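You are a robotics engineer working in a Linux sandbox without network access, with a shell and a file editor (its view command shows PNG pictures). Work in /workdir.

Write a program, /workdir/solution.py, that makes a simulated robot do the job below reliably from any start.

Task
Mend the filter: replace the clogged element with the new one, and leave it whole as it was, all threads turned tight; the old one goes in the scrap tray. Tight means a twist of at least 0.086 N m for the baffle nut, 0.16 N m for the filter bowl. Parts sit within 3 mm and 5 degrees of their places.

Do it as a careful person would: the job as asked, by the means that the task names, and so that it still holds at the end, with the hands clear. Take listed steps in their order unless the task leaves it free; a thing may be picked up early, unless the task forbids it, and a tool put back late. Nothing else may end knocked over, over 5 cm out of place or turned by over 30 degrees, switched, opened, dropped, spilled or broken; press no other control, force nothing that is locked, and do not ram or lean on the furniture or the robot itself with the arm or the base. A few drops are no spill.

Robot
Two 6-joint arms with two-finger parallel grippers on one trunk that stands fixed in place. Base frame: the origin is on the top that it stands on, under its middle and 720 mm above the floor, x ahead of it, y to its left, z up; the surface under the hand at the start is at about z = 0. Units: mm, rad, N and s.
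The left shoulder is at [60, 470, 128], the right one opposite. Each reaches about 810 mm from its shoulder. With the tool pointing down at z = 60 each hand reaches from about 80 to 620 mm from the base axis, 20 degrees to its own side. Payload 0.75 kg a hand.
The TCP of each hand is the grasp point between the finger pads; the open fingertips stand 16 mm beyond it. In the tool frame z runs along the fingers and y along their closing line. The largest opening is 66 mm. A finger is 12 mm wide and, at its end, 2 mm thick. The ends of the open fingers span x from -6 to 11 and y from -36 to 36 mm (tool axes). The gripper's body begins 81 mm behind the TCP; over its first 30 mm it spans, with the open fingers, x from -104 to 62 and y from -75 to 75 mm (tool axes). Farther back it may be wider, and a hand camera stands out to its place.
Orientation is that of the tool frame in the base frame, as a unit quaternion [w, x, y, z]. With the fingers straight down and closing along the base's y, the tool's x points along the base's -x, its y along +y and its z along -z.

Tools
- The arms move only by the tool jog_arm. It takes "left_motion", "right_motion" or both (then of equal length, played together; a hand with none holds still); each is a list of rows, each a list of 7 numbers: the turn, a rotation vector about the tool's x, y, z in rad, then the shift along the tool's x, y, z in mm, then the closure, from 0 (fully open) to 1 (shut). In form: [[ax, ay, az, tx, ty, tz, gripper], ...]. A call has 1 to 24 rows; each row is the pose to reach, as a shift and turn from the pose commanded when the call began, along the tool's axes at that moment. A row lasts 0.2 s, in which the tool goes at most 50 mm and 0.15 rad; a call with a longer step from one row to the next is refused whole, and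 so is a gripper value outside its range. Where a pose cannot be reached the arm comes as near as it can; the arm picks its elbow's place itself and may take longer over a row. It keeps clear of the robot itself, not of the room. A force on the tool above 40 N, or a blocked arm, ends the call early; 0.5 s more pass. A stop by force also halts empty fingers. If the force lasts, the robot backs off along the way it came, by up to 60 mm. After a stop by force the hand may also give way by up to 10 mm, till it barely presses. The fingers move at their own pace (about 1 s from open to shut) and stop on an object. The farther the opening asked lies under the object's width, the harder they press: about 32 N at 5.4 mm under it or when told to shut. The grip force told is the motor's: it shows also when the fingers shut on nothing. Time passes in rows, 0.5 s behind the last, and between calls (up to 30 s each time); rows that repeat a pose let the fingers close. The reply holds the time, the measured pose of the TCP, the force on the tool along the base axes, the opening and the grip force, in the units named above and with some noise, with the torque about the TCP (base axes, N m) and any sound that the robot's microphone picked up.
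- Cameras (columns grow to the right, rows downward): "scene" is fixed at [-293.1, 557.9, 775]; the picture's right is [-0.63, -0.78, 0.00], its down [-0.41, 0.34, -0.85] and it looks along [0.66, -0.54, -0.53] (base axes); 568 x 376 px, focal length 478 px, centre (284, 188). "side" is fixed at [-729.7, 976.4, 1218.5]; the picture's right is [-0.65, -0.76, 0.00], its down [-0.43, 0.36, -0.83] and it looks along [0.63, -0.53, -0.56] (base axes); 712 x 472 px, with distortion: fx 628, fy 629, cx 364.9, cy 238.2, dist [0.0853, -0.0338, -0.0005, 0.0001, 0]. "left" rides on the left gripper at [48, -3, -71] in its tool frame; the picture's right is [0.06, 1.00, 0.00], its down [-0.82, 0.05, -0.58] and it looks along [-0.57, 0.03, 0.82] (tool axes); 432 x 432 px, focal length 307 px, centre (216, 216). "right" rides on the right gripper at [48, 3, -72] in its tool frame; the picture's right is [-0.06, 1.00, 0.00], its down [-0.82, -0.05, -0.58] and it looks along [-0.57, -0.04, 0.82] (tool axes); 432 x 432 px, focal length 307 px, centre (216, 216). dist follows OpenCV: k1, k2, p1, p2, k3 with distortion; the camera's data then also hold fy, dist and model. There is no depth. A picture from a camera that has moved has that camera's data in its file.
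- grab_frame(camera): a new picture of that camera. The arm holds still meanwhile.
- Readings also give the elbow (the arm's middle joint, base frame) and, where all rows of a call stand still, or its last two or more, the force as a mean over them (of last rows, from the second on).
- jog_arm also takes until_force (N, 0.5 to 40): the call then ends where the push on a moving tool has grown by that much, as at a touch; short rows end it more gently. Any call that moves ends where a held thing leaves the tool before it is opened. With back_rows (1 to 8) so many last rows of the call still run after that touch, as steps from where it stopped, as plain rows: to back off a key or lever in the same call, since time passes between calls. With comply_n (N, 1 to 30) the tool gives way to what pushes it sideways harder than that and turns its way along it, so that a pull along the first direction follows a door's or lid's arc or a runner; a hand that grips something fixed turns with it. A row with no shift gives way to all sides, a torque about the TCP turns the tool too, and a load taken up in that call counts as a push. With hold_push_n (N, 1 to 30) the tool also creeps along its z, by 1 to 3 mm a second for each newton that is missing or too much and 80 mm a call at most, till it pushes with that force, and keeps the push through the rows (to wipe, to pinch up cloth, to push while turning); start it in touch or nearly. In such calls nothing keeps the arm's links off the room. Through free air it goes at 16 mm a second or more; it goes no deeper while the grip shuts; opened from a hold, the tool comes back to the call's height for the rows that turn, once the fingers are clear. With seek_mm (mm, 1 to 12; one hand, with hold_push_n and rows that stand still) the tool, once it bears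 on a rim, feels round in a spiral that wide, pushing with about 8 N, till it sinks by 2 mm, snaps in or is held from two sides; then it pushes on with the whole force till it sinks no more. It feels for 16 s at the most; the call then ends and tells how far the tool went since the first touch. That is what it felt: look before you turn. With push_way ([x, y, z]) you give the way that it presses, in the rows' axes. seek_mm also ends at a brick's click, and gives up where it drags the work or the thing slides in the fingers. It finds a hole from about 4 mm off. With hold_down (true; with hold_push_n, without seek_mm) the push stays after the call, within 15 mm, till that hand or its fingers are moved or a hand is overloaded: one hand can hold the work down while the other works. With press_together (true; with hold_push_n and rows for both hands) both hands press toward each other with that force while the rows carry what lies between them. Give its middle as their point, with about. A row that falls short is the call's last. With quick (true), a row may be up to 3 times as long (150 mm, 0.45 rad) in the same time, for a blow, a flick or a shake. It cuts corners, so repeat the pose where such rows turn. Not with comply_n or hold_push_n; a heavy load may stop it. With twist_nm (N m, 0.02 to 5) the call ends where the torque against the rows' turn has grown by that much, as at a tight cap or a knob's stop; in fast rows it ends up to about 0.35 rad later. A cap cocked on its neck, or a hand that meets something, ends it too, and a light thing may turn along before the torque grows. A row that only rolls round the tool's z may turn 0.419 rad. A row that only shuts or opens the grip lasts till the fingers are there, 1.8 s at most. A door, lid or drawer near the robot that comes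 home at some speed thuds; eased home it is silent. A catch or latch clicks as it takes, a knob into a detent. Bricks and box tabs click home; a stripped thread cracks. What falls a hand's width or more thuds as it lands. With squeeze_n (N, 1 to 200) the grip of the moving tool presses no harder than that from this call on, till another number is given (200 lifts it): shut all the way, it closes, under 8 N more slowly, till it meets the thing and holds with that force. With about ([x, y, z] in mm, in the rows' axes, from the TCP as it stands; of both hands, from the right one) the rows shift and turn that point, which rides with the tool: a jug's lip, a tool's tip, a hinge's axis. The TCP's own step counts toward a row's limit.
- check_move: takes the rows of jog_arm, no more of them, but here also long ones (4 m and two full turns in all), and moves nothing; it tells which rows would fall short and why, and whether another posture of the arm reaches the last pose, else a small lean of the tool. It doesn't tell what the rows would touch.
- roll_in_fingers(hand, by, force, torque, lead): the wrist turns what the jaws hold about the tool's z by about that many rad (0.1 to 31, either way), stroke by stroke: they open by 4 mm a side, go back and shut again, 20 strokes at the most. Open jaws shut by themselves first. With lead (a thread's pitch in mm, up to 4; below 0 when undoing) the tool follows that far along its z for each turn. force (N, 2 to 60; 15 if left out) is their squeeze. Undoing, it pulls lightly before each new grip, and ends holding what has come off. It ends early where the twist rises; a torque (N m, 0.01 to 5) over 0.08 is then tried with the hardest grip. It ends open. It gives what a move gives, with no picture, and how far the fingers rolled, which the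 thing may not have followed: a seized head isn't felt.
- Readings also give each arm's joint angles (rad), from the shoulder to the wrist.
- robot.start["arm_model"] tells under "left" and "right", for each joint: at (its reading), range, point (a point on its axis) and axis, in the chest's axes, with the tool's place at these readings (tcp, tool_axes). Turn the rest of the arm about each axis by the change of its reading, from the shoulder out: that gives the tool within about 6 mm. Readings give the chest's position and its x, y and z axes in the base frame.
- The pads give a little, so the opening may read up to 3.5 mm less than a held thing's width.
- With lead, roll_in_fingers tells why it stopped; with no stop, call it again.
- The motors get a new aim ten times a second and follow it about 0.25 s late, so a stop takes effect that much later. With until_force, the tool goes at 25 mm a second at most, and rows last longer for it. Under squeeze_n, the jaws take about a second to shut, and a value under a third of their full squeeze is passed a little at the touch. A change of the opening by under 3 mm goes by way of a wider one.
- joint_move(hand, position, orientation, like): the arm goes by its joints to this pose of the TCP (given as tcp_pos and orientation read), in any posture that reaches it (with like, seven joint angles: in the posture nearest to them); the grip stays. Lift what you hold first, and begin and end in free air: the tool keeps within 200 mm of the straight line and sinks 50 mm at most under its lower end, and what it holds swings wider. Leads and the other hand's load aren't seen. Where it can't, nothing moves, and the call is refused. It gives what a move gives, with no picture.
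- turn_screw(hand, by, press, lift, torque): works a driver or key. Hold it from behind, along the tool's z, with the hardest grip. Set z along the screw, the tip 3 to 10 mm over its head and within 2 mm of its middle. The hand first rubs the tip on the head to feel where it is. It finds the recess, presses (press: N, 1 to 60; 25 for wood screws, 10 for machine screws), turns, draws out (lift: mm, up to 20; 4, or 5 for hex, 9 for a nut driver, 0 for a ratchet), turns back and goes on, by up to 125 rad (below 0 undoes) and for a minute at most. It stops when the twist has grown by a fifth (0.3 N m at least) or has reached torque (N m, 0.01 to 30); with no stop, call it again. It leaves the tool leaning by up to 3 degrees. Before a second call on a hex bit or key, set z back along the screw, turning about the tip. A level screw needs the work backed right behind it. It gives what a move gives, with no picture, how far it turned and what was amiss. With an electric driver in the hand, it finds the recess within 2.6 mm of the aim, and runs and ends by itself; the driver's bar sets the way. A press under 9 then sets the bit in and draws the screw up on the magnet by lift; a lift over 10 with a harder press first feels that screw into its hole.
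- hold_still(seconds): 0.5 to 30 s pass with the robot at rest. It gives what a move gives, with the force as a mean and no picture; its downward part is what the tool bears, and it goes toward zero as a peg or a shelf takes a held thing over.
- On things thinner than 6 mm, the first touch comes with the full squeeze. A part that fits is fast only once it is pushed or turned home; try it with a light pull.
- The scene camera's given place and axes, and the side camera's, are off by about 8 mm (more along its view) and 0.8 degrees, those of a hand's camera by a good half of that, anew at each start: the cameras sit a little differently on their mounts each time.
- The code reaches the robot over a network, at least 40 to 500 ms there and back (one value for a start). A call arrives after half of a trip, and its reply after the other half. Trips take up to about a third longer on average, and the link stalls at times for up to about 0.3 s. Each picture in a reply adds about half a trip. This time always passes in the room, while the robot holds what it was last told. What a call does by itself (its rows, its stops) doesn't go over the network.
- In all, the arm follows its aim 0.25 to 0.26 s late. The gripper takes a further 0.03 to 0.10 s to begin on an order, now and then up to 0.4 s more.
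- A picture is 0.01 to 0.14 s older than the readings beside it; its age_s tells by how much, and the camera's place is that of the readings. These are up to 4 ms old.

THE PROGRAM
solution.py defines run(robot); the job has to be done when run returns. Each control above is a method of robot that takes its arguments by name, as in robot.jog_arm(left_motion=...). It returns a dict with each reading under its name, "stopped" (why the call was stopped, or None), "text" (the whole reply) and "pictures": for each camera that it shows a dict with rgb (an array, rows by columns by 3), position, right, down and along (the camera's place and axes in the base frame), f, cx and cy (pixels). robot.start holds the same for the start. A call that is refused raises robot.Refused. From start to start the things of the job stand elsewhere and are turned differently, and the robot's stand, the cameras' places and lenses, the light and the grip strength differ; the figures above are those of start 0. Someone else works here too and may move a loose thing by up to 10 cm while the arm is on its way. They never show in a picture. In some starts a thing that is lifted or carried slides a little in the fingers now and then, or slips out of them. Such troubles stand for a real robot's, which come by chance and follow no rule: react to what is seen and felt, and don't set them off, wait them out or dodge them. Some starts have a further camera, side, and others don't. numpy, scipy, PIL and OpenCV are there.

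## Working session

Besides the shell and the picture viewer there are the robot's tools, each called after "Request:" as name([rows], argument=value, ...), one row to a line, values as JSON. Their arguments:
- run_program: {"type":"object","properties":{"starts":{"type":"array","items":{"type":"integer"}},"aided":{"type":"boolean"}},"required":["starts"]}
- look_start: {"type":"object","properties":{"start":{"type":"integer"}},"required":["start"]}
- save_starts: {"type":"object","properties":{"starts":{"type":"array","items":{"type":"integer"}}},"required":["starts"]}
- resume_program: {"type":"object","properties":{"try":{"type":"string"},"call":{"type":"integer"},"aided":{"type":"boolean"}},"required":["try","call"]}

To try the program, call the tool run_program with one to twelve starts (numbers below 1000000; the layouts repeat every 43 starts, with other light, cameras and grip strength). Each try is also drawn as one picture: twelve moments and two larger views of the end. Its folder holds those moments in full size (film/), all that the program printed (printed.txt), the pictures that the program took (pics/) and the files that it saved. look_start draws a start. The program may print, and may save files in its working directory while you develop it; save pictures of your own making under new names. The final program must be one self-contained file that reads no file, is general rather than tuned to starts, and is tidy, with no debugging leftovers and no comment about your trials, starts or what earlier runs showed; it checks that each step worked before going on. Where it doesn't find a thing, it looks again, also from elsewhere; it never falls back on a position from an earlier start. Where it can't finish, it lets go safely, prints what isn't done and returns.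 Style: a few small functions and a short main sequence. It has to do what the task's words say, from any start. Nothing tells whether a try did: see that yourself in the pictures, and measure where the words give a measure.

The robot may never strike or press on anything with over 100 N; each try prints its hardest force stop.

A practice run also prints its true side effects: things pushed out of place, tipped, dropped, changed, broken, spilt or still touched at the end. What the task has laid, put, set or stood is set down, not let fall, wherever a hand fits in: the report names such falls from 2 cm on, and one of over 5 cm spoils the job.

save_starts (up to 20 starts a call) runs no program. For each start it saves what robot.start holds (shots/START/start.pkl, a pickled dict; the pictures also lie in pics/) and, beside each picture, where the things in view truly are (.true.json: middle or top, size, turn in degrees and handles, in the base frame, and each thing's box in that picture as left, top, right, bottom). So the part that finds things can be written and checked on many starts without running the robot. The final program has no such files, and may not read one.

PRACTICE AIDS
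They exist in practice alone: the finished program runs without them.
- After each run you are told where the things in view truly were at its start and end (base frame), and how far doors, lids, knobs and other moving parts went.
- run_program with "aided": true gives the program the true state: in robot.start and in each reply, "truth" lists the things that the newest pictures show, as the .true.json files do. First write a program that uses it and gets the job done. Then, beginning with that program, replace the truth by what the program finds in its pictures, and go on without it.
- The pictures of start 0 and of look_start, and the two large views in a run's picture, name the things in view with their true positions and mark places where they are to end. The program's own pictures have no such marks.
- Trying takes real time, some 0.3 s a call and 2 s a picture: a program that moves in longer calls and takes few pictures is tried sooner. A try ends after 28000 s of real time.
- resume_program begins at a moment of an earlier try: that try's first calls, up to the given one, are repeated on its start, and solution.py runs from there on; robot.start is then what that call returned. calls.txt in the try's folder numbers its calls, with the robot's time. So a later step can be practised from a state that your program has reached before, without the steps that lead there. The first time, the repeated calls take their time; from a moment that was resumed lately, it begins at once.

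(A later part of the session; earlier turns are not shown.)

```bash
cd /workdir && cat src/c_hand.py src/d_parts.py
```

```text
# ---------------------------------------------------------------- the hand

OPEN = 66.0
MOST_LEAN = 0.8
ROLL = np.eye(6)[5]
ROLL_STIFFNESS = 12.0   # N m per rad
SMALLEST_STEP = np.array([0.6, 2.0, 1.0, 1.5, 1.0, 4.0]) / 1000


class Hand:
    """The right arm, moved in true coordinates: its joints' offsets and their slack are made up for."""

    def __init__(self, robot):
        start = robot.start
        robot.hand = self #D
        self.robot = robot
        self.chain = Chain(start["arm_model"]["right"], np.array(start["chest position"]))
        self.offsets = np.zeros(6)
        self.read(start)
        self.aim = self.angles.copy()
        self.slack = np.zeros((2, 6))
        self.closure = 0.0
        self.held = None    # the pose of the held part in the tool frame
        self.mount = inverse(self.pose()) @ View(start["pictures"]["right"]).pose

    def read(self, reply):
        w, x, y, z = reply["right_orientation"]
        tool = frame(reply["right_tcp_pos"], Rotation.from_quat([x, y, z, w]).as_matrix())
        self.angles = self.chain.solve(tool, np.array(reply["right_joint angles"])[Chain.JOINTS])
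        self.gap = reply["right_finger_gap"]
        self.force = np.array(reply["right_ft_force"])
        self.torque = np.array(reply["right_torque"])
        return reply

    def pose(self):
        return self.chain.pose(self.angles + self.offsets)

    def look(self):
        self.send([self.aim] * 2)
        return HandView(self.robot.grab_frame(camera="right")["pictures"]["right"], self)

    def jog(self, rows, aim, **options):
        try:
            reply = self.read(self.robot.jog_arm(right_motion=[[*map(float, row), self.closure] for row in rows], **options))
        except self.robot.Refused as refusal:
            raise Trouble(str(refusal)) from refusal
        self.aim = self.angles + ROLL * self.twist() / ROLL_STIFFNESS if reply["stopped"] else aim
        if reply["stopped"] and 'torque grew' not in reply["stopped"]: state('STOP', self) #D
        extra(reply) #D
        return reply["stopped"]

    def twist(self):
        """The torque that the tool puts on what it holds, in the direction that tightens."""
        return -self.torque @ self.pose()[:3, 2]

    def send(self, aims, **options):
        """Plays one row for each of these joint aims; gives the reason for a stop, if any."""
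        start = inverse(self.chain.pose(self.aim))
        moves = [start @ self.chain.pose(aim) for aim in aims]
        return self.jog([np.r_[rotvec(move), move[:3, 3]] for move in moves], aims[-1], **options)

    def move(self, goal, pace=30.0, free=True):
        """One straight move toward a pose, pace mm a row; in free air it notes how far each joint trailed."""
        here = self.pose()
        target = self.angles_for(goal)
        spin = target[5] - self.angles[5]
        shift, turn = goal[:3, 3] - here[:3, 3], rotvec(inverse(here) @ goal @ frame(turn=-spin * UP))
        count = int(max(norm(shift) / pace, norm(turn + spin * UP) / 0.1)) + 1
        path = [self.angles]
        for share in np.arange(1, count + 1) / count:
            pose = frame(shift * share) @ here @ frame(turn=turn * share) @ frame(turn=spin * share * UP)
            path.append(self.chain.solve(pose, path[-1] + self.offsets) - self.offsets)
        lead, aims = self.aim - self.angles, []
        for step, angles in zip(np.diff(path, axis=0), path[1:]):
            side, driven = (step > 0).astype(int), abs(step) * count > SMALLEST_STEP
            lead = np.where(driven, self.slack[side, range(6)], np.clip(lead, *np.sort(self.slack, 0)))
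            aims.append(angles + lead)
        aims = [(self.aim + aims[0]) / 2, *aims, aims[-1]]
        for first in range(0, len(aims), 24):
            if stopped := self.send(aims[first:first + 24]):
                raise Trouble(stopped)
        if free:
            self.slack[side[driven], driven] += 0.4 * np.clip(self.aim - self.angles - lead, -0.03, 0.03)[driven]

    def angles_for(self, goal):
        """The joint readings for a pose, with the wrist's roll inside its range."""
        guess = self.angles + self.offsets
        guess[5] += yaw_of(self.pose()) - yaw_of(goal)
        angles = self.chain.solve(goal, guess) - self.offsets
        angles[5] = (angles[5] + np.pi) % (2 * np.pi) - np.pi
        return angles

    def outward(self, place, wrist=0.0):
        """The heading of the hand over a place, with the wrist's roll at the given reading."""
        x, y, _ = place - self.chain.points[0]
        return np.arctan2(y, x) - wrist - self.offsets[5]

    def over(self, place, wrist=0.0):
        """The tool pointing down at a place, leaning out about its closing line as far as its reach calls for."""
        lean = max(norm((place - self.chain.points[0])[:2]) - 505, 0) / 240 / max(np.cos(wrist), 0.01)
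        return downward(place, self.outward(place, wrist)) @ frame(turn=(0, -min(lean, MOST_LEAN), 0))

    def holding(self, foot, yaw):
        """The tool's pose that stands the held part upright with its foot at this place."""
        return frame(foot, yaw * UP) @ inverse(self.held)

    def settle(self, goal, within, level, tip=np.zeros(3)):
        """Moves till a point of the tool is where goal has it: within so many mm sideways, and level in height."""
        slack = self.slack.copy()
        for ease in np.linspace(1, 2, 12):
            off = carry(self.pose(), tip) - carry(goal, tip)
            lean = norm((self.pose() - goal)[:3, 2])
            if max(norm(off[:2]) / within, abs(off[2]) / level, lean / 0.025) < ease:
                self.robot.settles.append(round((ease - 1) * 11)) #D
                return
            self.move(goal, 8)
        self.robot.settles.append(99) #D
        self.slack = slack

    def roll(self, by, rate=0.3, sink=0.0, **options):
        """Rolls the tool about its axis, rate rad a row, advancing by sink mm; gives the reason for a stop."""
        count = int(abs(by) / rate) + 1
        for first in range(0, count, 24):
            rows = np.outer(np.arange(1, min(24, count - first) + 1) / count, (0, 0, by, 0, 0, sink))
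            end = self.chain.pose(self.aim) @ frame(rows[-1, 3:], rows[-1, :3])
            if stopped := self.jog(rows, self.chain.solve(end, self.aim + ROLL * rows[-1, 2]), **options):
                return stopped
        return None

    def relax(self):
        """Takes all push out of the arm, but leaves the twist."""
        self.send([np.where(ROLL, self.aim, self.angles + self.slack.mean(0))])

    def open(self, gap=OPEN):
        self.closure, self.held = 1 - min(gap, OPEN) / OPEN, None
        self.send([self.aim])

    def shut(self):
        self.closure = 1.0
        self.send([self.aim])


def see_fingers(hand, views):
    """Corrects the camera's mount by the fingers' outline; gives a function for any mount's misfit to it."""
    fingers = copy(views[0])
    fingers.pose, fingers.hidden = hand.mount, 0 * fingers.hidden
    image = np.mean([view.grey for view in views], 0)
    tool, matches, share = fit_pose(fingers, finger_edges, np.eye(4), [6] * 3 + [0.01] * 3, image, (40, 30, 16, 8, 4, 2))
    print('fingers', round(share, 2)) #D
    if share < 0.6:
        raise Trouble("the fingers were not made out in the hand's pictures")
    hand.mount = inverse(tool) @ hand.mount
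    return partial(misfit, fingers, matches)


def calibrate(hand, sights, fingers):
    """Fits the joints' offsets, the camera's mount and the stand's pose to sights of the stand and the fingers."""
    seen = sights[0][0].pose @ sights[0][1]
    stand, mount = frame(seen[:3, 3] * LEVEL, rotvec(seen) * UP), hand.mount
    spread = np.r_[0.02, 0.025, 0.025, 0.08, 0.05, 0.1, [5] * 3, [0.02] * 3, 80, 80, 0.3, 0.2]

    def unpack(x):
        x = x * spread
        return x[:6], frame(x[6:9], x[9:12]) @ mount, stand @ frame(x[12:15], x[15] * UP)

    def residuals(x):
        offsets, camera, place = unpack(x)
        parts = [x, robust(fingers(camera), 0.5)]
        for view, sight in sights:
            error = inverse(place) @ hand.chain.pose(view.angles + offsets) @ camera @ sight
            off = np.r_[(carry(error, 90 * UP) - 90 * UP) / (0.15, 0.15, 0.3), rotvec(error) / 0.0015]
            parts.append(3 * robust(off, 3 * max(1, norm(sight[:3, 3]) / 290) ** 2))
        return np.concatenate(parts)

    result = least_squares(residuals, np.r_[hand.offsets / spread[:6], np.zeros(10)])
    hand.offsets, hand.mount, stand = unpack(result.x)
    print('calib', len(sights), np.degrees(hand.offsets), hand.mount[:3, 3], stand[:3, 3], np.degrees(rotvec(stand))[2].round(2), result.fun[-6 * len(sights):].reshape(-1, 6).std(0), result.fun[16:-6 * len(sights)].std().round(2)) #D
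    return stand


def sight(view, guess, spread, reaches):
    """The stand's pose in the camera's frame, or None if it isn't seen well."""
    pose, matches, share = fit_pose(view, stand_edges, guess, [spread] * 3 + [spread / 100] * 3, view.grey, reaches)
    return inverse(view.pose) @ pose if share > 0.72 and len(matches[0]) > 100 else None


def survey(hand, near):
    """Pictures of the stand from all sides, and the sights of it in them."""
    views, sights = [], []
    for yaw, back, height in ((0.6, 50, 230), (-0.5, 35, 185), (0.3, 45, 185), (1.1, 30, 185),
                              (1.9, 45, 185), (2.7, 35, 185), (1.2, 70, 200)):
        hand.move(downward(near - back * heading(yaw) + height * UP, yaw))
        views.append(view := hand.look())
        rough = spot_stand(view, near)
        if rough is not None and (seen := sight(view, rough, 10, (8, 8, 6, 4, 2, 2))) is not None:
            sights.append((view, seen))
            near = carry(view.pose @ seen, 40 * UP) * LEVEL
    return views, sights


# ---------------------------------------------------------------- the parts

@dataclass(frozen=True)
class Thing:
    name: str
    radius: float
    height: float


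@dataclass(frozen=True)
class Part(Thing):
    drums: tuple        # radius, bottom and top of each section whose outline shows
    bore: tuple         # radius and height of the hole in its top
    shade: object       # a function of red, green and blue that is high on it
    mark: tuple         # height, inner and outer radius of the ring to search for
    width: float        # between the fingers
    hold: float         # height of the TCP over its foot
    seat: float         # height of its foot on the filter when it is home
    lip: float          # ... where it first meets the neck or stem that guides it
    mouth: float        # ... where it rests before it is turned
    pitch: float = 0.0
    twist: float = 0.0  # N m at which it counts as tight


TRAY_FLOOR = 4.0
TRAY = Thing("scrap tray", 75, 20)
BOWL = Part("filter bowl", 29, 93, ((29.3, 0, 16), (5.9, 83.5, 87), (3.8, 87, 93.6)), (),
            lambda r, g, b: np.minimum(250 * abs(b - r) / (b + r + 10), 90), (10, 22, 30), 53, 68, 42, 53, 46, 2.0, 0.16)
NUT = Part("baffle nut", 19, 16, ((19, 0, 3.3), (13.5, 3.3, 16.3)), (3.2, 16.3),
           lambda r, g, b: -(r + g + b) / 3, (5, 0, 19), 26.5, 22.5, 93.6, 103, 100, 1.0, 0.086)
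NEW = Part("new element", 16, 40, ((16.2, 0, 39.6),), (4.3, 38.4),
           lambda r, g, b: (r + g + b) / 3, (40, 5, 16), 31, 33, 53.6, 103, 53.6)
OLD = replace(NEW, name="clogged element", bore=(), shade=lambda r, g, b: 300 * (g - b) / (g + b + 20), mark=(35, 0, 17))


def outline(part, eye):
    """The edges of a part as seen from eye, in the part's own frame."""
    facing, away = np.arctan2(eye[1], eye[0]), norm(eye[:2])
    inside = 0 if part is NEW else -1
    edges = []
    for radius, bottom, top in part.drums:
        half = np.arccos(min(radius / away, 1))
        far, near = (bottom, top) if eye[2] > top else (top, bottom)
        drum = [arc(near * UP, radius, 30, inside, facing + np.pi, 2 * (np.pi - half))]
        if half > 0:
            drum.append(arc(near * UP, radius, 12 if part.bore else 0, 0, facing, 2 * half))
            drum.append(arc(far * UP, radius, 20, inside, facing, 2 * half))
            for out in heading(facing + half * np.array([-1, 1])):
                drum.append(line(radius * out + bottom * UP, radius * out + top * UP, int((top - bottom) / 5) + 1, inside * out))
        drum = np.vstack(drum)
        for other, low, high in set(part.drums) - {(radius, bottom, top)}:
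            for height in np.linspace(low, high, 5):
                at = drum[:, :3] + (eye - drum[:, :3]) * (height - drum[:, 2:3]) / (eye[2] - drum[:, 2:3])
                drum = drum[norm(at[:, :2], axis=1) > other + 0.3]
        edges.append(drum)
    if part.bore:
        edges.append(arc(part.bore[1] * UP, part.bore[0], 24, inside or 1))
    return np.vstack(edges)


def balanced(view):
    """Red, green and blue with the colour cast and the light's strength taken out."""
    tints = view.rgb / (view.grey[..., None] + 1)
    cast = np.median(tints[np.ptp(tints, axis=2) <= max(0.4, np.percentile(np.ptp(tints, axis=2), 10))], 0)
    return np.moveaxis(view.rgb * 130 / np.percentile(view.grey, 60) / cast, 2, 0)


TABLE = (np.array([280.0, -180.0, 0.0]), 340)   # middle and half width of the part of the table that is searched


def level_grid(centre, half, step, height):
    steps = np.arange(-half, half + step / 2, step)
    return np.dstack(np.meshgrid(centre[0] + steps, centre[1] + steps, [height], indexing="ij"))


def candidates(view, part, near, half):
    """Places within half mm of near where the part seems to stand, the likeliest first."""
    height, inner, outer = part.mark
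    plane = level_grid(near, half + 40, 1.5, near[2] + height)
    shade = part.shade(*balanced(view))
    plan = np.where(view.shows(plane), sample(shade, view.pixels(plane), 0), np.median(shade[view.hidden == 0])).astype(np.float32)
    size = int(outer / 1.5) + 4
    radii = 1.5 * np.hypot(*np.mgrid[-size:size + 1, -size:size + 1])
    ring = ((radii >= inner) & (radii <= outer)).astype(np.float32)
    likeness = np.pad(cv2.matchTemplate(plan, ring, cv2.TM_CCOEFF_NORMED), size)
    contrast = np.pad(cv2.matchTemplate(plan, ring, cv2.TM_CCOEFF), size) / (ring.var() * ring.size)
    peaks = (likeness == ndimage.maximum_filter(likeness, 15)) & (likeness > 0.5) & (contrast > 12)
    return plane[peaks][np.argsort(-likeness[peaks])[:4]] - height * UP


STANDING = np.array([4, 4, 1.5, 0.004, 0.004, 1e-4])
ON_FILTER = np.array([0.4, 0.4, 4, 0.01, 0.01, 1e-4])


def fit_part(view, part, pose, spread, least=0.4):
    """The part's pose near the given one, or None if the picture doesn't show it there."""
    pivot = np.r_[(part.hold - 10) * UP, np.zeros(6)]
    FITS.append((getattr(view, 'call', 0), part.name, pose, spread)) #D
    pose, _, share = fit_pose(view, lambda eye: outline(part, eye + pivot[:3]) - pivot, pose @ frame(pivot[:3]),
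                              np.array(spread), part.shade(*balanced(view)), search=True)
    pose = pose @ frame(-pivot[:3])
    print('      fit', FITS[-1][0], part.name, round(share, 2), pose[:3, 3], np.degrees(pose[:2, 2])) #D
    return pose if share > least else None


FITS = [] #D
def spot_part(part, view, near, half):
    """Places within half mm of near where a picture from the hand shows the part's foot."""
    for place in candidates(view, part, near, half):
        if (pose := fit_part(view, part, frame(place), STANDING, 0.7)) is not None:
            yield pose[:3, 3]


def patch(view, mask, near, half, height, radius):
    """The middle, on the table, of the largest patch of a mask at this height, and the share of a disc it fills."""
    plane = level_grid(near, half + radius, 3, height)
    marked = sample(mask, view.pixels(plane), 0) * view.shows(plane)
    peak = plane.reshape(-1, 3)[ndimage.gaussian_filter(marked, radius / 5).argmax()]
    marked *= norm(plane - peak, axis=2) < 1.6 * radius
    return np.tensordot(marked, plane, 2) / max(marked.sum(), 1) * (1, 1, 0), 9 * marked.sum() / (np.pi * radius ** 2)


def spot_tray(view, near, half):
    """The middle of the red scrap tray, if the picture shows it."""
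    red, green, blue = balanced(view)
    middle, share = patch(view, (red > 1.7 * green + 8) & (green < 1.5 * blue + 8), near, half, 10, 70)
    return [middle] if share > 0.25 else []


def spot_collar(view, near, half):
    """Where the filter stands, by its bowl's blue collar, or None."""
    red, green, blue = balanced(view)
    middle, share = patch(view, (blue > 1.7 * red + 15) & (blue > 1.3 * green + 8), near, half, 50, 30)
    return middle if share > 0.1 else None


def bare(view, grid):
    """Which of these places on the table the picture shows empty."""
    colours = balanced(view)
    grey = colours.mean(0)
    plain = (ndimage.gaussian_gradient_magnitude(grey, 1.5) < 3) & (np.ptp(colours, axis=0) < 14) & (abs(grey - 115) < 45)
    return (sample(plain, view.pixels(grid), 0) > 0.5) & view.shows(grid)



def clutter(views, grid):
    """Which of these places on the table are taken, and which were not seen."""
    seen = sum(view.shows(grid) for view in views)
    return ndimage.binary_opening(sum(bare(view, grid) for view in views) < 0.4 * seen), ~ndimage.binary_erosion(seen)
```

```bash
cd /workdir && cat src/e_skills.py src/dev.py; cat tools/mk.sh tools/s.sh tools/h.sh tools/ed.py tools/lg.py
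```

```text
# ---------------------------------------------------------------- finding things

CLEAR = 128.0   # height at which a carried part's foot passes over everything
STROKE = 2.85   # the wrist rolls from minus this to plus this
TRUNK = np.zeros(3)
GRID = level_grid(*TABLE, 5, 0)
GRIPPER = np.array([(x, y, z) for x, z in ((-104, -81), (-60, -81), (30, -55), (70, -55)) for y in (-25, 0, 25)])


@dataclass
class Bench:
    """The hand, and where the things of the job were last seen."""
    hand: Hand
    stand: np.ndarray
    views: list
    taken: np.ndarray
    unseen: np.ndarray
    places: dict

    def posts(self):
        """The known things, as upright cylinders: foot, radius and height."""
        return [(TRUNK, 52, 55), (TRUNK, 35, 500), (self.stand, 72, 9), (self.stand, 46, 53), (self.stand, 16, 112),
                *((place, thing.radius, thing.height) for thing, place in self.places.items())]

    def elbow_room(self):
        """How far each place on the grid is from any large thing that is not part of the job."""
        known = np.any([norm((GRID - foot) * LEVEL, axis=2) < 1.25 * radius for foot, radius, _ in self.posts()], 0)
        blobs, _ = ndimage.label(self.taken & ~known)
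        return distance_from((blobs > 0) & (np.bincount(blobs.ravel())[blobs] > 200))


def distance_from(mask):
    return 5 * ndimage.distance_transform_edt(~mask)


def on_grid(values, points):
    return sample(values, np.atleast_2d(points - GRID[0, 0])[:, 1::-1] / 5, np.inf)


def travel(hand, goal, height):
    """Up, across at this height or above, and down to a pose."""
    here = hand.pose()
    if norm((goal - here)[:2, 3]) > 10:
        if here[2, 3] < height - 5:
            hand.move(frame((height - here[2, 3]) * UP) @ here, 15)
        if goal[2, 3] < height - 5:
            hand.move(frame((height - goal[2, 3]) * UP) @ goal)
    hand.move(goal)


def look_at(hand, place, height=160, back=30, wrist=0.0):
    goal = hand.over(place, wrist) @ frame((back, 0, -height))
    travel(hand, frame((height - goal[2, 3]) * UP) @ goal, 160)
    return hand.look()


def look_around(hand, place):
    """Pictures of a place's surroundings, from several sides."""
    reach = norm((place - hand.chain.points[0])[:2])
    for wrist in (0, 0.6, -0.6) if reach > 400 else (-1.3, 1.3, 2.8):
        yield look_at(hand, place, 200, 70, wrist)


def sweep(hand):
    """Pictures of all the table within the arm's reach."""
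    for reach, bearings in ((220, (0.1, 1.1)), (410, (1.2, 0.7, 0.2)), (560, (0.85, 1.1, 1.35))):
        for bearing in bearings:
            yield look_at(hand, hand.chain.points[0] * LEVEL + reach * heading(bearing), 250)


def find_stand(hand):
    pictures = hand.robot.start["pictures"]
    for view in chain((View(pictures[name]) for name in ("scene", "side") if name in pictures), sweep(hand)):
        near = spot_collar(view, *TABLE)
        if near is not None:
            views, sights = survey(hand, near)
            if len(sights) >= 3:
                return views, sights
    raise Trouble("the filter was not found")


def set_up(hand):
    """Finds the filter, calibrates the arm on it and looks over the table."""
    views, sights = find_stand(hand)
    fingers = see_fingers(hand, views)
    stand = calibrate(hand, sights, fingers)
    views = [*sweep(hand), *(view.follow(hand) for view in views)]
    sights = [(view, seen) for view in views[::-1] if (seen := sight(view, stand, 3, (5, 3, 2, 2))) is not None]
    if len(sights) < 4:
        raise Trouble("the arm could not be calibrated on the stand")
    stand = calibrate(hand, sights, fingers)
    views = [view.follow(hand) for view in views]
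    bench = Bench(hand, stand[:3, 3], views, *clutter(views, GRID), {})
    for thing in (TRAY, NEW):
        find(bench, thing)
    return bench


def confirm(bench, spot, place):
    """Looks at a place where a thing seems to be; gives where it is then seen, or None."""
    for _ in range(3):
        view = look_at(bench.hand, place, 160 if on_grid(bench.elbow_room(), place) > 10 else 260)
        before, place = place, next(iter(spot(view, place * LEVEL, 130)), None)
        if place is None or norm(place - before) < 25:
            return place
    return None


def find(bench, thing):
    """Where a thing is: where it was before, near there, or else anywhere in reach."""
    spot = spot_tray if thing is TRAY else partial(spot_part, thing)
    known = [bench.places[thing]] if thing in bench.places else []
    views = chain(look_around(bench.hand, *known) if known else bench.views, sweep(bench.hand))
    for hint in chain(known, (place for view in views for place in spot(view, view.point(view.centre * (1, 0.7), 0), 280))):
        if (place := confirm(bench, spot, hint)) is not None:
            bench.places[thing] = place
            print('found', thing.name, place) #D
            return place
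    raise Trouble(f"the {thing.name} was not found")


def free_spot(bench):
    """A bare place on the table near the stand, with room around it for the hand."""
    reach = norm((GRID - bench.hand.chain.points[0]) * LEVEL, axis=2)
    margins = [distance_from(bench.taken) - 45, distance_from(bench.unseen) - 20, bench.elbow_room() - 125, reach - 200, 505 - reach]
    margins += [norm((GRID - foot) * LEVEL, axis=2) - radius - min(30 + height, 110) for foot, radius, height in bench.posts()]
    score = np.minimum(np.min(margins, 0), 35) - 0.05 * norm(GRID - bench.stand, axis=2)
    print('spot', GRID.reshape(-1, 3)[score.argmax()], np.array([m.ravel()[score.argmax()] for m in margins]).round()) #D
    return GRID.reshape(-1, 3)[score.argmax()]


def roomy_wrist(bench, part, place):
    """The wrist's roll that keeps the open hand clearest of all else while it is at a part on the table."""
    hand, room = bench.hand, bench.elbow_room()
    shape = np.vstack([GRIPPER, *(finger_points(part.width + 24, side, 97) for side in (-1, 1))])
    posts = [post for post in bench.posts() if norm((post[0] - place)[:2]) > 25]

    def crowding(wrist):
        tool = hand.over(place + part.hold * UP, wrist)
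        body = carry(tool, shape)
        gaps = [np.maximum(norm((body - foot)[:, :2], axis=1) - radius, body[:, 2] - height) for foot, radius, height in posts]
        gaps.append(on_grid(room, body))
        return np.sum(np.maximum(20 - np.min(gaps, 1), 0) ** 2) + 5 * abs(wrist + (STROKE if part.pitch else 0)) + (norm(tool[:2, 2]) / 0.35) ** 10

    wrist = min(np.linspace(-STROKE, STROKE, 39), key=crowding) #D
    print('wrist', round(wrist, 2), round(crowding(wrist)), round(crowding(0))) #D
    return min(np.linspace(-STROKE, STROKE, 39), key=crowding)


# ---------------------------------------------------------------- handling

def in_hand(hand, part):
    """Looks at the held part, which may have slid; gives the height of its foot."""
    view = hand.look()
    spread = (0.4, 0.4, 6, 0.0006 * part.height, 0.0006 * part.height, 1e-4)
    pose = fit_part(view, part, view.tool @ hand.held, spread) if abs(hand.gap - part.width) < 4 else None
    hand.robot.tell(part.name) #D
    if pose is None:
        raise Trouble(f"the {part.name} is not in the hand")
    hand.held = inverse(view.tool) @ pose
    print(f'[{hand.robot.n}] held', part.name, hand.held[:3, 3], np.degrees(hand.held[:2, 2]), hand.gap) #D
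    return pose[2, 3]


def lower(hand, goal, step):
    """Lowers the tool toward a pose, and a little past it, till it bears on something."""
    free = [] #D
    lags = [0.0]
    for height in np.arange(hand.pose()[2, 3] - goal[2, 3] - step, -8 - step, -step):
        hand.move(frame(height * UP) @ goal, free=False)
        lags.append(hand.pose()[2, 3] - goal[2, 3] - height)
        lag = lags[-1] - np.clip(np.median(lags), 0, 2.5)
        free.append(f'{lag:.0f}/{hand.force[2]:.0f}') #D
        if lag > 5.5 or hand.force[2] > (8 if lag > 2.5 else 24):
            break
    state(f'   lowered {height:.1f} {" ".join(free)}', hand, goal[:3, 3]) #D


def lift(hand, by, pace=10):
    hand.move(frame(by * UP) @ hand.pose(), pace, free=False)


def release(hand, part):
    hand.relax()
    hand.open(part.width + 20)
    hand.move(hand.pose() @ frame((part.hold - part.height - 30) * UP), 10)
    hand.open()


def pick(bench, part):
    """Takes a part from the table; it looks again from close by, since the part may have been moved."""
    hand = bench.hand
    for _ in range(4):
        place = find(bench, part)
        wrist = roomy_wrist(bench, part, place)
        above = hand.over(place + part.hold * UP, wrist) @ frame((part.hold - part.height - 35) * UP)
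        hand.open(part.width + 24)
        travel(hand, above, 160)
        hand.settle(above, 1.5, 3)
        if (pose := fit_part(hand.look(), part, frame(place, yaw_of(above) * UP), STANDING, 0.5)) is not None:
            break
    else:
        raise Trouble(f"the {part.name} was not seen from close by")
    hand.settle(hand.over(carry(pose, part.hold * UP), wrist), 0.8, 1.2)
    hand.shut()
    state('picked', hand, pose[:3, 3]) #D
    if abs(hand.gap - part.width) > 4:
        raise Trouble(f"the {part.name} could not be gripped")
    hand.held = inverse(hand.pose()) @ pose
    hand.held[1, 3] = 0
    if (pose := fit_part(hand.look(), part, hand.pose() @ hand.held, (1.5, 0.4, 0.3, 0.004, 0.004, 1e-4))) is not None:
        hand.held = inverse(hand.pose()) @ pose
    print('first', hand.held[:3, 3], np.degrees(hand.held[:2, 2])) #D
    del bench.places[part]
    lift(hand, 20, 6)


def set_down(bench, part, place):
    hand = bench.hand
    yaw = hand.outward(place, roomy_wrist(bench, part, place))
    travel(hand, hand.holding(place + 22 * UP, yaw), CLEAR + hand.held[2, 3])
    in_hand(hand, part)
    hand.settle(hand.holding(place + 11 * UP, yaw), 2, 3)
    lower(hand, hand.holding(place, yaw), 2)
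    if in_hand(hand, part) > place[2] + 6:
        raise Trouble(f"something is in the way of the {part.name}")
    release(hand, part)
    bench.places[part] = place


def offer(bench, part, wrist):
    """Lowers the held part onto the filter till it rests there."""
    hand, yaw = bench.hand, bench.hand.outward(bench.stand, wrist)
    travel(hand, hand.holding(bench.stand + (CLEAR - 4) * UP, yaw), CLEAR + hand.held[2, 3])
    for attempt in range(10):
        aim = bench.stand + 0.6 * np.sqrt(attempt) * heading(2.4 * attempt)
        foot = in_hand(hand, part)
        hand.settle(hand.holding(aim + foot * UP, yaw), 1.5, 4, hand.held[:3, 3])
        hand.settle(hand.holding(aim + (part.lip + 8) * UP, yaw), 0.9, 2.5, hand.held[:3, 3])
        in_hand(hand, part)
        lower(hand, hand.holding(aim + part.mouth * UP, yaw), 1.5 if part.pitch else 2.5)
        if in_hand(hand, part) < part.mouth + min(0.7 * (part.lip - part.mouth), 4.5):
            return
        hand.move(hand.holding(aim + (part.lip + 10) * UP, yaw), 6, free=False)
    raise Trouble(f"the {part.name} would not go onto the filter")


def foot_on_filter(bench, part):
    """Looks at the filter from close above; gives the height of the part's foot on it, or None."""
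    hand = bench.hand
    above = downward(bench.stand + max(part.mouth + part.height + 30, 140) * UP, hand.outward(bench.stand, 0))
    travel(hand, above, 170)
    hand.settle(above, 1.5, 3)
    pose = fit_part(hand.look(), part, frame(bench.stand + part.seat * UP), ON_FILTER, 0.45)
    hand.robot.tell(part.name) #D
    return None if pose is None else pose[2, 3] - bench.stand[2]


def grip(bench, part, foot, wrist):
    """Grips, or grips anew, a part that sits on the filter with its foot at this height."""
    hand = bench.hand
    goal = downward(bench.stand + (foot + part.hold) * UP, hand.outward(bench.stand, wrist))
    for shift in (0, 2, -2):
        hand.relax()
        hand.open(part.width + 18)
        hand.roll(wrist - hand.aim[5])
        hand.settle(frame(shift * UP) @ goal, 0.9, 1.5)
        hand.shut()
        state('grip', hand, goal[:3, 3]) #D
        if abs(hand.gap - part.width) < 3:
            hand.held = inverse(downward(part.hold * UP, 0))
            return
    raise Trouble(f"the {part.name} could not be gripped on the filter")


def comes_along(hand):
    """Pulls lightly; tells whether the gripped part rose with the hand."""
    start = hand.pose()
    for height in (4, 7, 10, 13):
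        hand.move(frame(height * UP) @ start, 3, free=False)
        rise, pull = hand.pose()[2, 3] - start[2, 3], -hand.force[2]
        state('pull', hand, start[:3, 3]) #D
        if rise > (4 if pull < 12 else 7):
            return True
        if height - rise > (2.5 if pull > 17 else 7):
            break
    return False


def take_off(bench, part):
    """Takes a part off the filter, turning it off its thread if it has one."""
    hand, rise = bench.hand, part.pitch * STROKE / np.pi
    foot = foot_on_filter(bench, part)
    foot = part.seat if foot is None or foot < part.seat + 2 else foot
    for _ in range(12):
        grip(bench, part, min(foot, part.mouth), STROKE if part.pitch else 0)
        if part.pitch:
            hand.roll(-2 * STROKE, sink=-rise)
        foot += rise
        if foot > part.mouth - 0.2 and comes_along(hand):
            hand.move(downward(bench.stand + (CLEAR + part.hold) * UP, yaw_of(hand.pose())), 10, free=False)
            in_hand(hand, part)
            return
    raise Trouble(f"the {part.name} did not come off")


def tighten(hand, torque):
    """Twists on in small steps; tells whether the torque was reached."""
    twists = [0, 0]
    while np.median(twists[-3:]) < torque and len(twists) < 30 and hand.aim[5] < STROKE + 0.15:
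        hand.roll(0.012)
        twists.append(hand.twist())
    print('twists', round(torque, 2), np.array(twists)) #D
    return np.median(twists[-3:]) >= torque


def stroke(hand, part):
    """Turns the gripped part down its thread as far as the wrist goes; tells whether it stiffened on the way."""
    return hand.roll(STROKE - hand.aim[5], 0.08, part.pitch * STROKE / np.pi, twist_nm=1.2 * part.twist)


def start_thread(bench, part):
    """Sets the held part on its thread and gives it a first turn; begins anew where it jams or doesn't catch."""
    hand = bench.hand
    for _ in range(5):
        offer(bench, part, -STROKE)
        if norm(hand.held[:2, 2]) > 0.06 or norm(hand.held[:3, 3] - part.hold * UP) > 4:
            grip(bench, part, part.mouth, -STROKE)
            lower(hand, hand.pose(), 1.5)
        jammed = stroke(hand, part)
        state('first stroke', hand, bench.stand) #D
        if jammed:
            hand.roll(-STROKE - 0.15 - hand.aim[5])
        if not comes_along(hand):
            return
    raise Trouble(f"the thread of the {part.name} did not catch")


def screw_on(bench, part):
    hand, sink = bench.hand, part.pitch * STROKE / np.pi
    start_thread(bench, part)
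    drag = [0.05]
    for foot in np.arange(part.mouth - sink, part.seat - 5 * sink, -sink):
        grip(bench, part, max(foot, part.seat), -STROKE)
        if not stroke(hand, part):
            drag.append(hand.twist())
        elif state('stopped', hand, bench.stand): pass #D
        elif tighten(hand, min(np.median(drag), 0.15) + 2 * part.twist):
            release(hand, part)
            return check_home(bench, part)
    raise Trouble(f"the {part.name} did not come tight")


def slide_on(bench, part):
    offer(bench, part, 0)
    release(bench.hand, part)
    check_home(bench, part)


def check_home(bench, part):
    foot = foot_on_filter(bench, part)
    if foot is None or abs(foot - part.seat) > 2.5:
        raise Trouble(f"the {part.name} is not home")


def put_aside(bench, part):
    set_down(bench, part, free_spot(bench))


def scrap(bench, part):
    set_down(bench, part, bench.places[TRAY] + TRAY_FLOOR * UP)
    if norm((find(bench, part) - find(bench, TRAY))[:2]) > 45:
        raise Trouble(f"the {part.name} is not in the tray")


# ---------------------------------------------------------------- the job

def let_go(bench, part):
    """Frees the hand after a mishap, and notes where to look for the part."""
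    hand = bench.hand
    foot = carry(hand.pose(), part.hold * UP)
    on_filter = norm((foot - bench.stand)[:2]) < 15 and foot[2] < part.lip
    if hand.held is not None and hand.gap > 10 and foot[2] > 12 and not on_filter:
        put_aside(bench, part)
    else:
        release(hand, part)
        bench.places.setdefault(part, foot * LEVEL)
        if foot_on_filter(bench, part) is not None:
            del bench.places[part]


def transfer(bench, part, put):
    """Takes a part from wherever it is and puts it in its place; after a mishap it begins anew."""
    for tries_left in (3, 2, 1, 0):
        try:
            (pick if part in bench.places else take_off)(bench, part)
            return put(bench, part)
        except Trouble as trouble:
            print('AGAIN', bench.hand.robot.n, trouble) #D
            let_go(bench, part)
            if not tries_left:
                raise


STEPS = ((BOWL, put_aside, "take the bowl off"),
         (NUT, put_aside, "take the baffle nut off"),
         (OLD, scrap, "put the clogged element in the scrap tray"),
         (NEW, slide_on, "fit the new element"),
         (NUT, screw_on, "screw the baffle nut tight"),
         (BOWL, screw_on, "screw the bowl tight"))


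def run(robot):
    hand, steps = Hand(robot), list(STEPS)
    try:
        bench = set_up(hand)
        while steps:
            transfer(bench, *steps[0][:2])
            steps.pop(0)
        print("The filter is mended.")
    except Trouble as trouble:
        print(f"Stopped: {trouble}. Not done: {', '.join(step[2] for step in steps)}.")
    with suppress(Trouble):
        hand.open()
        lift(hand, 40)

import pickle, time, base64
np.set_printoptions(suppress=True, linewidth=200, precision=2)
class Spy:
    def __init__(s, robot):
        s._r = robot; s.start = robot.start; s.Refused = robot.Refused; s.log = []; s.n = 0; s.truth = robot.start.get('truth'); s.hand = None; s.settles = []
    def __getattr__(s, name):
        f = getattr(s._r, name)
        def call(**k):
            s.n += 1
            h = s.hand
            st = None if h is None else pickle.loads(pickle.dumps({a: b for a, b in h.__dict__.items() if isinstance(b, (np.ndarray, float, int, bool))}))
            o = f(**k)
            if o.get('truth'): s.truth = o['truth']
            s.log.append((s.n, name, k, o, st))
            return o
        return call
    def tell(s, *names):
        for t in s.truth or []:
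            if t['name'] in [n.replace('new ','') for n in names] and 'centre' in t: print('      TRUE', t['name'], t['centre'], 'yaw', t['yaw'], 'tilt', t['tilt'], t['foot_top_z'])
def state(tag, hand, ref=None):
    p = hand.pose(); o = hand.robot.log[-1][3] if hand.robot.log else {}
    print(f'[{hand.robot.n}] {tag}', (p[:3, 3] - (0 if ref is None else ref)).round(1), 'tilt', np.degrees(p[:2, 2]).round(1), 'roll', round(hand.angles[5], 3), 'gap', hand.gap, 'F', hand.force, 'T', hand.torque, 'lead', ((hand.aim - hand.angles) * 1000).round(), (o.get('stopped') or '')[:130], o.get('t'))
def extra(o):
    L = [l for l in o['text'].split('\n') if l and not l.startswith(('left_', 'right_', 'chest', 't:', 'right joints allow')) and 'torque grew' not in l]
    if L: print('      EXTRA', o['t'], L)
def dump(hand, **k):
    d = {a: b for a, b in hand.__dict__.items() if a not in ('robot', 'chain')}
    pickle.dump((d, hand.chain.__dict__, k), open(f'state_{hand.robot.n}.pkl', 'wb')); print('STATE', hand.robot.n)
def restore(robot):
    d, c, k = pickle.loads(base64.b64decode(STATE))
    hand = Hand.__new__(Hand); hand.__dict__.update(d); hand.chain = Chain.__new__(Chain); hand.chain.__dict__.update(c); hand.robot = robot; robot.hand = hand
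    return hand, k
main = run
def run(robot):
    spy = Spy(robot)
    try: main(spy)
    finally: print(spy.settles); print(' '*3000); pickle.dump((robot.start, spy.log), open('log.pkl', 'wb')); pickle.dump(FITS, open('fits.pkl', 'wb'))
#!/bin/bash
# mk.sh experiment.py [state.pkl]
cd /workdir; cat src/[a-z]_*.py src/dev.py $1 > solution.py
[ -n "$2" ] && echo "STATE='$(base64 -w0 $2)'" >> solution.py
python3 -c "import solution"
#!/bin/bash
# s.sh runnumber [context]
cd /workdir; for d in runs/$(printf %03d $1)_*; do echo "== $d"; grep -v '^ *$' $d/printed.txt > /tmp/pp.txt; grep -E 'EXTRA|STOP|mended|AGAIN' /tmp/pp.txt | cut -c1-230 | head -${3:-8}; grep -E -B${2:-4} 'Stopped:|Error' /tmp/pp.txt | cut -c1-200; done
#!/bin/bash
cd /workdir; for d in runs/$(printf %03d $1)_*; do echo ${d#*start}; grep -E 'held|first \[' $d/printed.txt | sed 's/[][]/ /g' | awk '{ if ($1=="first") printf "| "; else printf "%s%.0f ", substr($4,1,1), $7 } END {print ""}'; done | paste - -
B,C,D,S,A='src/b_view.py','src/c_hand.py','src/d_parts.py','src/e_skills.py','src/a_geom.py'
def sub(f,a,b):
    s=open(f).read(); assert s.count(a)==1,(f,a,s.count(a)); open(f,'w').write(s.replace(a,b))
def between(f,a,z,b):
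    s=open(f).read(); i=s.index(a); j=s.index(z,i) if z else len(s); open(f,'w').write(s[:i]+b+s[j:])
import sys,glob,pickle,types,numpy as np,cv2
np.set_printoptions(suppress=True,linewidth=200,precision=2)
src=''.join(open(f).read() for f in sorted(glob.glob('/workdir/src/[a-z]_*.py')))
open('/tmp/core.py','w').write(src); sys.path.insert(0,'/tmp')
from core import *
import core
def rundir(n): return glob.glob(f'/workdir/runs/{n:03d}_*')[0] if isinstance(n,int) else f'/workdir/runs/{n[0]:03d}_start{n[1]}'
def load(n,first=None):
    start,log=pickle.load(open(rundir(n)+'/log.pkl','rb'))
    if 'arm_model' not in start: start=pickle.load(open('/workdir/shots/'+rundir(n).split('start')[1]+'/start.pkl','rb')) if first is None else pickle.load(open(rundir(first)+'/log.pkl','rb'))[0]
    return start,log
def hand_at(start,st):
    h=Hand(types.SimpleNamespace(start=start)); h.__dict__.update(st); return h
def views(n,first=None):
    start,log=load(n,first)
    return [(k,HandView(o['pictures']['right'],hand_at(start,st)),o.get('truth')) for k,name,a,o,st in log if name=='grab_frame' and a['camera']=='right']
def draw(v,pts,box=None,sc=2,gamma=.7,col=None):
    im=cv2.resize((255*(v.rgb.clip(0,255)/255)**gamma).astype(np.uint8),None,fx=sc,fy=sc,interpolation=cv2.INTER_CUBIC)
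    for P,c in zip(pts,col or [(255,0,0),(0,255,0),(0,255,255),(255,255,0)]):
        for q in v.pixels(P): cv2.circle(im,tuple(((q+.5)*sc).astype(int).tolist()),1,c,-1)
    if box: im=im[int(box[1]*sc):int(box[3]*sc),int(box[0]*sc):int(box[2]*sc)]
    return im[...,::-1].copy()
def save(ims,cols):
    h=max(i.shape[0] for i in ims); w=max(i.shape[1] for i in ims); m=np.zeros((-(-len(ims)//cols)*h,cols*w,3),np.uint8)
    for k,i in enumerate(ims): m[k//cols*h:k//cols*h+i.shape[0],k%cols*w:k%cols*w+i.shape[1]]=i
    cv2.imwrite('/workdir/v/m.png',m)
```

```bash
cd /workdir && grep -v '^ *$' runs/024_start39/printed.txt | cut -c1-260 | head -30; echo ------; grep -v '^ *$' runs/024_start38/printed.txt | cut -c1-260 | sed -n 1,75p
```

```text
fingers 1.0
calib 6 [-0.04 -1.12  1.52  0.96 -1.91 -3.14] [ 54.3    2.08 -80.42] [289.32 -71.41   0.01] 0.5 [3.01 2.62 1.16 2.68 2.87 0.66] 0.3
Stopped: the arm could not be calibrated on the stand. Not done: take the bowl off, take the baffle nut off, put the clogged element in the scrap tray, fit the new element, screw the baffle nut tight, screw the bowl tight.
[]
------
fingers 0.96
calib 6 [ 0.01 -0.71  0.9  -0.95 -1.36  0.22] [ 49.89   4.96 -75.17] [287.28 -23.92   0.08] -0.37 [1.24 1.32 0.89 0.87 1.23 0.37] 0.42
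calib 11 [-0.   -0.23  0.15 -0.96 -1.12  0.03] [ 49.89   4.98 -75.15] [288.35 -21.87  -0.01] -0.2 [1.97 2.65 0.92 1.99 2.   0.74] 0.42
found scrap tray [ 334.32 -291.23    0.  ]
      fit 24 new element 0.32 [ 326.76 -606.03    1.47] [ 0.01 -0.03]
      fit 24 new element 0.25 [ 257.37 -562.44   -1.01] [-0.08  0.  ]
      fit 27 new element 0.97 [ 228.85 -198.54   -0.44] [-0.06 -0.  ]
      fit 51 new element 0.96 [ 229.01 -198.98   -0.48] [-0.04 -0.09]
found new element [ 229.01 -198.98   -0.48]
      fit 55 filter bowl 0.77 [289.15 -21.64  42.37] [-0.96 -0.81]
      TRUE filter bowl [283.0, -20.0, 89.0] yaw -90.0 tilt 0 [42.0, 135.0]
[63] grip [-0.1  0.6  1.3] tilt [ 0.  -0.1] roll 2.843 gap 52.2 F [-0.1  3.2  0.7] T [-0.19  0.16  0.11] lead [ -3. -23.   2.   5.  -6.   0.]  98.4
[70] grip [ 0.   2.1 -0. ] tilt [0.1 0.3] roll 2.853 gap 52.8 F [-2.  -0.5 -0.9] T [ 0.06 -0.23 -0.06] lead [ -4. -24.   1.   8.  -5.  -3.]  114.9
[79] grip [ 0.1  0.6 -0.1] tilt [0.  0.1] roll 2.847 gap 52.2 F [0.8 1.9 0.5] T [-0.24  0.24  0.04] lead [ -0. -28.  -1.   3.  -9.   3.]  133.4
[81] pull [-0.1 -0.5  2.2] tilt [ 0.2 -0.3] roll -2.842 gap 52.2 F [-2.8 -5.4 -7.6] T [ 0.35 -0.19 -0.01] lead [ -2. -30.  -3.   7.   0.   2.]  139.6
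[82] pull [ 0.1 -0.1  7. ] tilt [ 0.2 -0.3] roll -2.837 gap 52.2 F [-3.9 -6.8 -7.2] T [ 0.31 -0.16  0.03] lead [  1. -31.   4.   6.  -6.   2.]  141.1
[83] STOP [287.  -22.6 192.5] tilt [-0.3 -0.3] roll -2.837 gap 0.0 F [-0.7 -0.1 -0.2] T [0.01 0.04 0.01] lead [0. 0. 0. 0. 0. 1.] stopped in row 10 (right hand): the held thing left the tool; the commanded pose is now the measured one 144.4
      EXTRA 144.4 ['stopped in row 10 (right hand): the held thing left the tool; the commanded pose is now the measured one']
AGAIN 83 stopped in row 10 (right hand): the held thing left the tool; the commanded pose is now the measured one
      fit 92 filter bowl 0.82 [289.03 -21.53  47.01] [-0.91 -1.01]
      TRUE filter bowl [283.0, -20.0, 93.0] yaw 159.0 tilt 0 [46.0, 139.0]
      fit 95 filter bowl 0.77 [289.09 -21.77  46.13] [-0.8 -0.8]
      TRUE filter bowl [283.0, -20.0, 93.0] yaw 159.0 tilt 0 [46.0, 139.0]
[102] grip [-0.2  0.9  0.7] tilt [-0.  0.] roll 2.847 gap 52.2 F [ -7.4 -14.7  -0.3] T [ 0.46 -0.24  0.  ] lead [ 1.  9.  0. -2.  1. -1.]  175.0
[103] STOP [249.4 -16.1 114.2] tilt [-3.7 -2.2] roll 1.149 gap 0.0 F [-1.3  8.9  3.9] T [-0.36  0.01  0.06] lead [0. 0. 0. 0. 0. 3.] stopped in row 8 (right hand): the force on the tool passed its limit at 57 N (the readings are from after the stop); the comma
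      EXTRA 177.2 ['stops so far: 1, the hardest at 57 N', 'stopped in row 8 (right hand): the force on the tool passed its limit at 57 N (the readings are from after the stop); the commanded pose is now the measured one']
      EXTRA 178.7 ['stops so far: 1, the hardest at 57 N']
[104] pull [ 1.5 -1.   3.5] tilt [-3.8 -2.2] roll 1.149 gap 0.0 F [-5.  -0.9 -8.2] T [ 0.35 -0.17  0.02] lead [  4. -26.  -7.  -2.   6.   2.]  178.7
      EXTRA 180.3 ['stops so far: 1, the hardest at 57 N']
[105] pull [ 2.7 -2.1  6.5] tilt [-3.7 -2.2] roll 1.15 gap 0.0 F [-3.5 -1.5 -7.8] T [ 0.33 -0.04 -0.03] lead [  9. -23. -12.  -1.   8.   2.]  180.3
      EXTRA 183.2 ['stops so far: 1, the hardest at 57 N']
      EXTRA 184.2 ['stops so far: 1, the hardest at 57 N']
      TRUE filter bowl [283.0, -20.0, 92.0] yaw 107.0 tilt 0 [46.0, 139.0]
AGAIN 108 the filter bowl is not in the hand
      EXTRA 185.4 ['stops so far: 1, the hardest at 57 N']
      EXTRA 187.9 ['stops so far: 1, the hardest at 57 N']
      EXTRA 190.2 ['stops so far: 1, the hardest at 57 N']
      EXTRA 191.1 ['stops so far: 1, the hardest at 57 N']
      EXTRA 194.6 ['stops so far: 1, the hardest at 57 N']
      EXTRA 195.8 ['stops so far: 1, the hardest at 57 N']
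      EXTRA 197.1 ['stops so far: 1, the hardest at 57 N']
      EXTRA 198.4 ['stops so far: 1, the hardest at 57 N']
      EXTRA 199.5 ['stops so far: 1, the hardest at 57 N']
      fit 118 filter bowl 0.78 [289.09 -21.32  46.44] [-0.81 -1.1 ]
      TRUE filter bowl [283.0, -20.0, 92.0] yaw 107.0 tilt 0 [46.0, 139.0]
      EXTRA 201.2 ['stops so far: 1, the hardest at 57 N']
      EXTRA 202.3 ['stops so far: 1, the hardest at 57 N']
      fit 121 filter bowl 0.81 [289.07 -21.47  46.41] [-0.88 -0.92]
      TRUE filter bowl [283.0, -20.0, 92.0] yaw 107.0 tilt 0 [46.0, 139.0]
      EXTRA 203.6 ['stops so far: 1, the hardest at 57 N']
      EXTRA 204.5 ['stops so far: 1, the hardest at 57 N']
      EXTRA 207.2 ['stops so far: 1, the hardest at 57 N']
      EXTRA 209.7 ['stops so far: 1, the hardest at 57 N']
      EXTRA 211.4 ['stops so far: 1, the hardest at 57 N']
[126] grip [-0.1  0.  -1.6] tilt [ 0.1 -0.1] roll 2.849 gap 52.8 F [3.1 3.  6.1] T [-0.16  0.26  0.06] lead [20.  9.  6. 10.  1.  2.]  211.4
      EXTRA 216.2 ['stops so far: 1, the hardest at 57 N']
      EXTRA 217.7 ['stops so far: 1, the hardest at 57 N']
[128] pull [-0.5 -0.3  2.8] tilt [-0.1 -0.3] roll -2.844 gap 52.8 F [ 0.2 -0.4 -8.5] T [ 0.39 -0.19 -0.02] lead [ 19. -27.  -7.   5.   2.   3.]  217.7
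      EXTRA 219.1 ['stops so far: 1, the hardest at 57 N']
[129] pull [-0.2 -0.4  4.3] tilt [ 0.1 -0.4] roll -2.837 gap 52.8 F [-0.3  0.4 -7.8] T [ 0.45 -0.13  0.  ] lead [ 19. -27. -11.   0.   7.   2.]  219.1
      EXTRA 221.8 ['stops so far: 1, the hardest at 57 N']
      EXTRA 222.9 ['stops so far: 1, the hardest at 57 N']
      fit 132 filter bowl 0.76 [293.46 -25.25 130.  ] [0.87 0.78]
      TRUE filter bowl [289.0, -23.0, 176.0] yaw 73.0 tilt 1 [129.0, 223.0]
[132] held filter bowl [-1.27 -0.36 65.76] [1.44 0.12] 52.8
spot [ 110. -230.    0.] [ 36.  36. 273.  45. 260. 118. 110. 163. 145. 148. 108.  37.]
wrist -2.85 0 14
      EXTRA 226.6 ['stops so far: 1, the hardest at 57 N']
      EXTRA 228.5 ['stops so far: 1, the hardest at 57 N']
      EXTRA 229.6 ['stops so far: 1, the hardest at 57 N']
      fit 136 filter bowl 0.75 [ 115.22 -231.02   22.55] [-0.79 -0.21]
      TRUE filter bowl [110.0, -230.0, 69.0] yaw 89.0 tilt 2 [21.0, 117.0]
[136] held filter bowl [-0.64  0.05 65.24] [ 1.34 -0.13] 52.8
      EXTRA 231.6 ['stops so far: 1, the hardest at 57 N']
      EXTRA 232.9 ['stops so far: 1, the hardest at 57 N']
```

```bash
cd /workdir && ls runs/024_start38 runs/024_start38/film; ls runs | tail -30; cat tools/refit.py; ls tools; ls shots | head -50; cat shots/0/pics/*scene.true.json | head -c 2500
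```

```text
runs/024_start38:
calls.txt
film
film.png
fits.pkl
log.pkl
pics
printed.txt
solution.py

runs/024_start38/film:
00_0s.png
01_38s.png
02_79s.png
03_120s.png
04_168s.png
05_234s.png
06_293s.png
07_404s.png
08_553s.png
09_686s.png
10_811s.png
11_947s.png
019_start26
019_start27
019_start3
020_start3
021_start15
021_start17
021_start18
021_start19
021_start20
021_start21
021_start22
021_start24
021_start25
021_start26
021_start27
021_start28
022_start21
023_start21
024_start28
024_start29
024_start30
024_start31
024_start32
024_start33
024_start34
024_start35
024_start36
024_start37
024_start38
024_start39
import sys; sys.path.insert(0,'/workdir/tools')
from lg import *
P={p.name:p for p in (BOWL,NUT,NEW,OLD)}
def fits(n):
    V={k:v for k,v,t in views(n)}
    return [(k,V[k],P[name],pose,spread) for k,name,pose,spread in pickle.load(open(rundir(n)+'/fits.pkl','rb'))]
def show(v,part,pose,**k):
    return draw(v,[carry(pose,outline(part,(inverse(pose)@v.pose)[:3,3])[:,:3])],**k)
def shade(v,part,sc=1):
    s=part.shade(*balanced(v)); s=(255*(s-s.min())/np.ptp(s)).astype(np.uint8); return cv2.resize(np.dstack([s]*3),None,fx=sc,fy=sc)
an1.py
ba.py
cam.py
ed.py
full.py
h.sh
kin.py
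lg.py
maps.py
mk.sh
mont.py
moves.py
p.sh
refit.py
s.sh
truth.py
0
1
10
11
12
13
14
15
16
17
18
19
2
20
21
22
23
24
25
26
27
28
29
3
30
31
32
33
34
35
36
37
38
39
4
40
41
42
5
6
7
8
9
{"time_s": 0.0, "things": [{"name": "element", "centre": [348.0, -191.0, 20.0], "size": [32.0, 32.0, 40.0], "yaw": 90.0, "tilt": 0, "foot_top_z": [0.0, 40.0], "box": [341, 228, 354, 248]}, {"name": "baffle nut", "centre": [283.0, -70.0, 102.0], "size": [38.0, 38.0, 16.0], "yaw": -90.0, "tilt": 0, "foot_top_z": [94.0, 110.0], "box": [325, 237, 342, 252]}, {"name": "filter bowl", "centre": [283.0, -70.0, 89.0], "size": [58.0, 58.0, 93.0], "yaw": -90.0, "tilt": 0, "foot_top_z": [42.0, 135.0], "box": [319, 229, 346, 272]}, {"name": "clogged element", "centre": [283.0, -70.0, 74.0], "size": [32.0, 32.0, 40.0], "yaw": -90.0, "tilt": 0, "foot_top_z": [54.0, 94.0], "box": [325, 250, 340, 264]}, {"name": "scrap tray", "top": [328.0, -340.0, 4.0], "size": [118.0, 118.0], "yaw": -90.0}, {"name": "finished rotor", "centre": [318.0, 490.0, 95.0], "size": [107.0, 107.0, 78.0], "yaw": -90.0, "tilt": 0, "foot_top_z": [56.0, 134.0], "box": [41, 345, 113, 376]}, {"name": "steel hub", "centre": [458.0, 571.0, 28.0], "size": [34.0, 34.0, 43.0], "yaw": -90.0, "tilt": 0, "foot_top_z": [6.0, 49.0], "box": [1, 355, 24, 376]}, {"name": "scrap tray", "centre": [328.0, -340.0, 10.0], "size": [130.0, 130.0, 20.0], "yaw": -90.0, "tilt": 0, "foot_top_z": [0.0, 20.0], "box": [358, 202, 424, 245]}, {"name": "moulded carrier", "centre": [428.0, 320.0, 24.0], "size": [100.0, 100.0, 48.0], "yaw": -90.0, "tilt": 0, "foot_top_z": [0.0, 48.0], "box": [158, 296, 172, 335]}, {"name": "leaflet", "centre": [631.0, 530.0, 133.0], "size": [420.0, 193.0, 265.0], "yaw": -90.0, "tilt": 0, "foot_top_z": [0.0, 265.0], "box": [0, 166, 105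, 354]}, {"name": "aluminium sleeve", "centre": [283.0, 320.0, 21.0], "size": [100.0, 100.0, 42.0], "yaw": -90.0, "tilt": 0, "foot_top_z": [0.0, 42.0], "box": [158, 331, 211, 376]}, {"name": "leaflet", "centre": [550.0, -224.0, 133.0], "size": [420.0, 193.0, 265.0], "yaw": -81.0, "tilt": 0, "foot_top_z": [0.0, 265.0], "box": [228, 95, 372, 254]}, {"name": "yellow tray", "centre": [308.0, 680.0, 10.0], "size": [160.0, 160.0, 20.0], "yaw": -90.0, "tilt": 0, "foot_top_z": [0.0, 20.0]}]}
```

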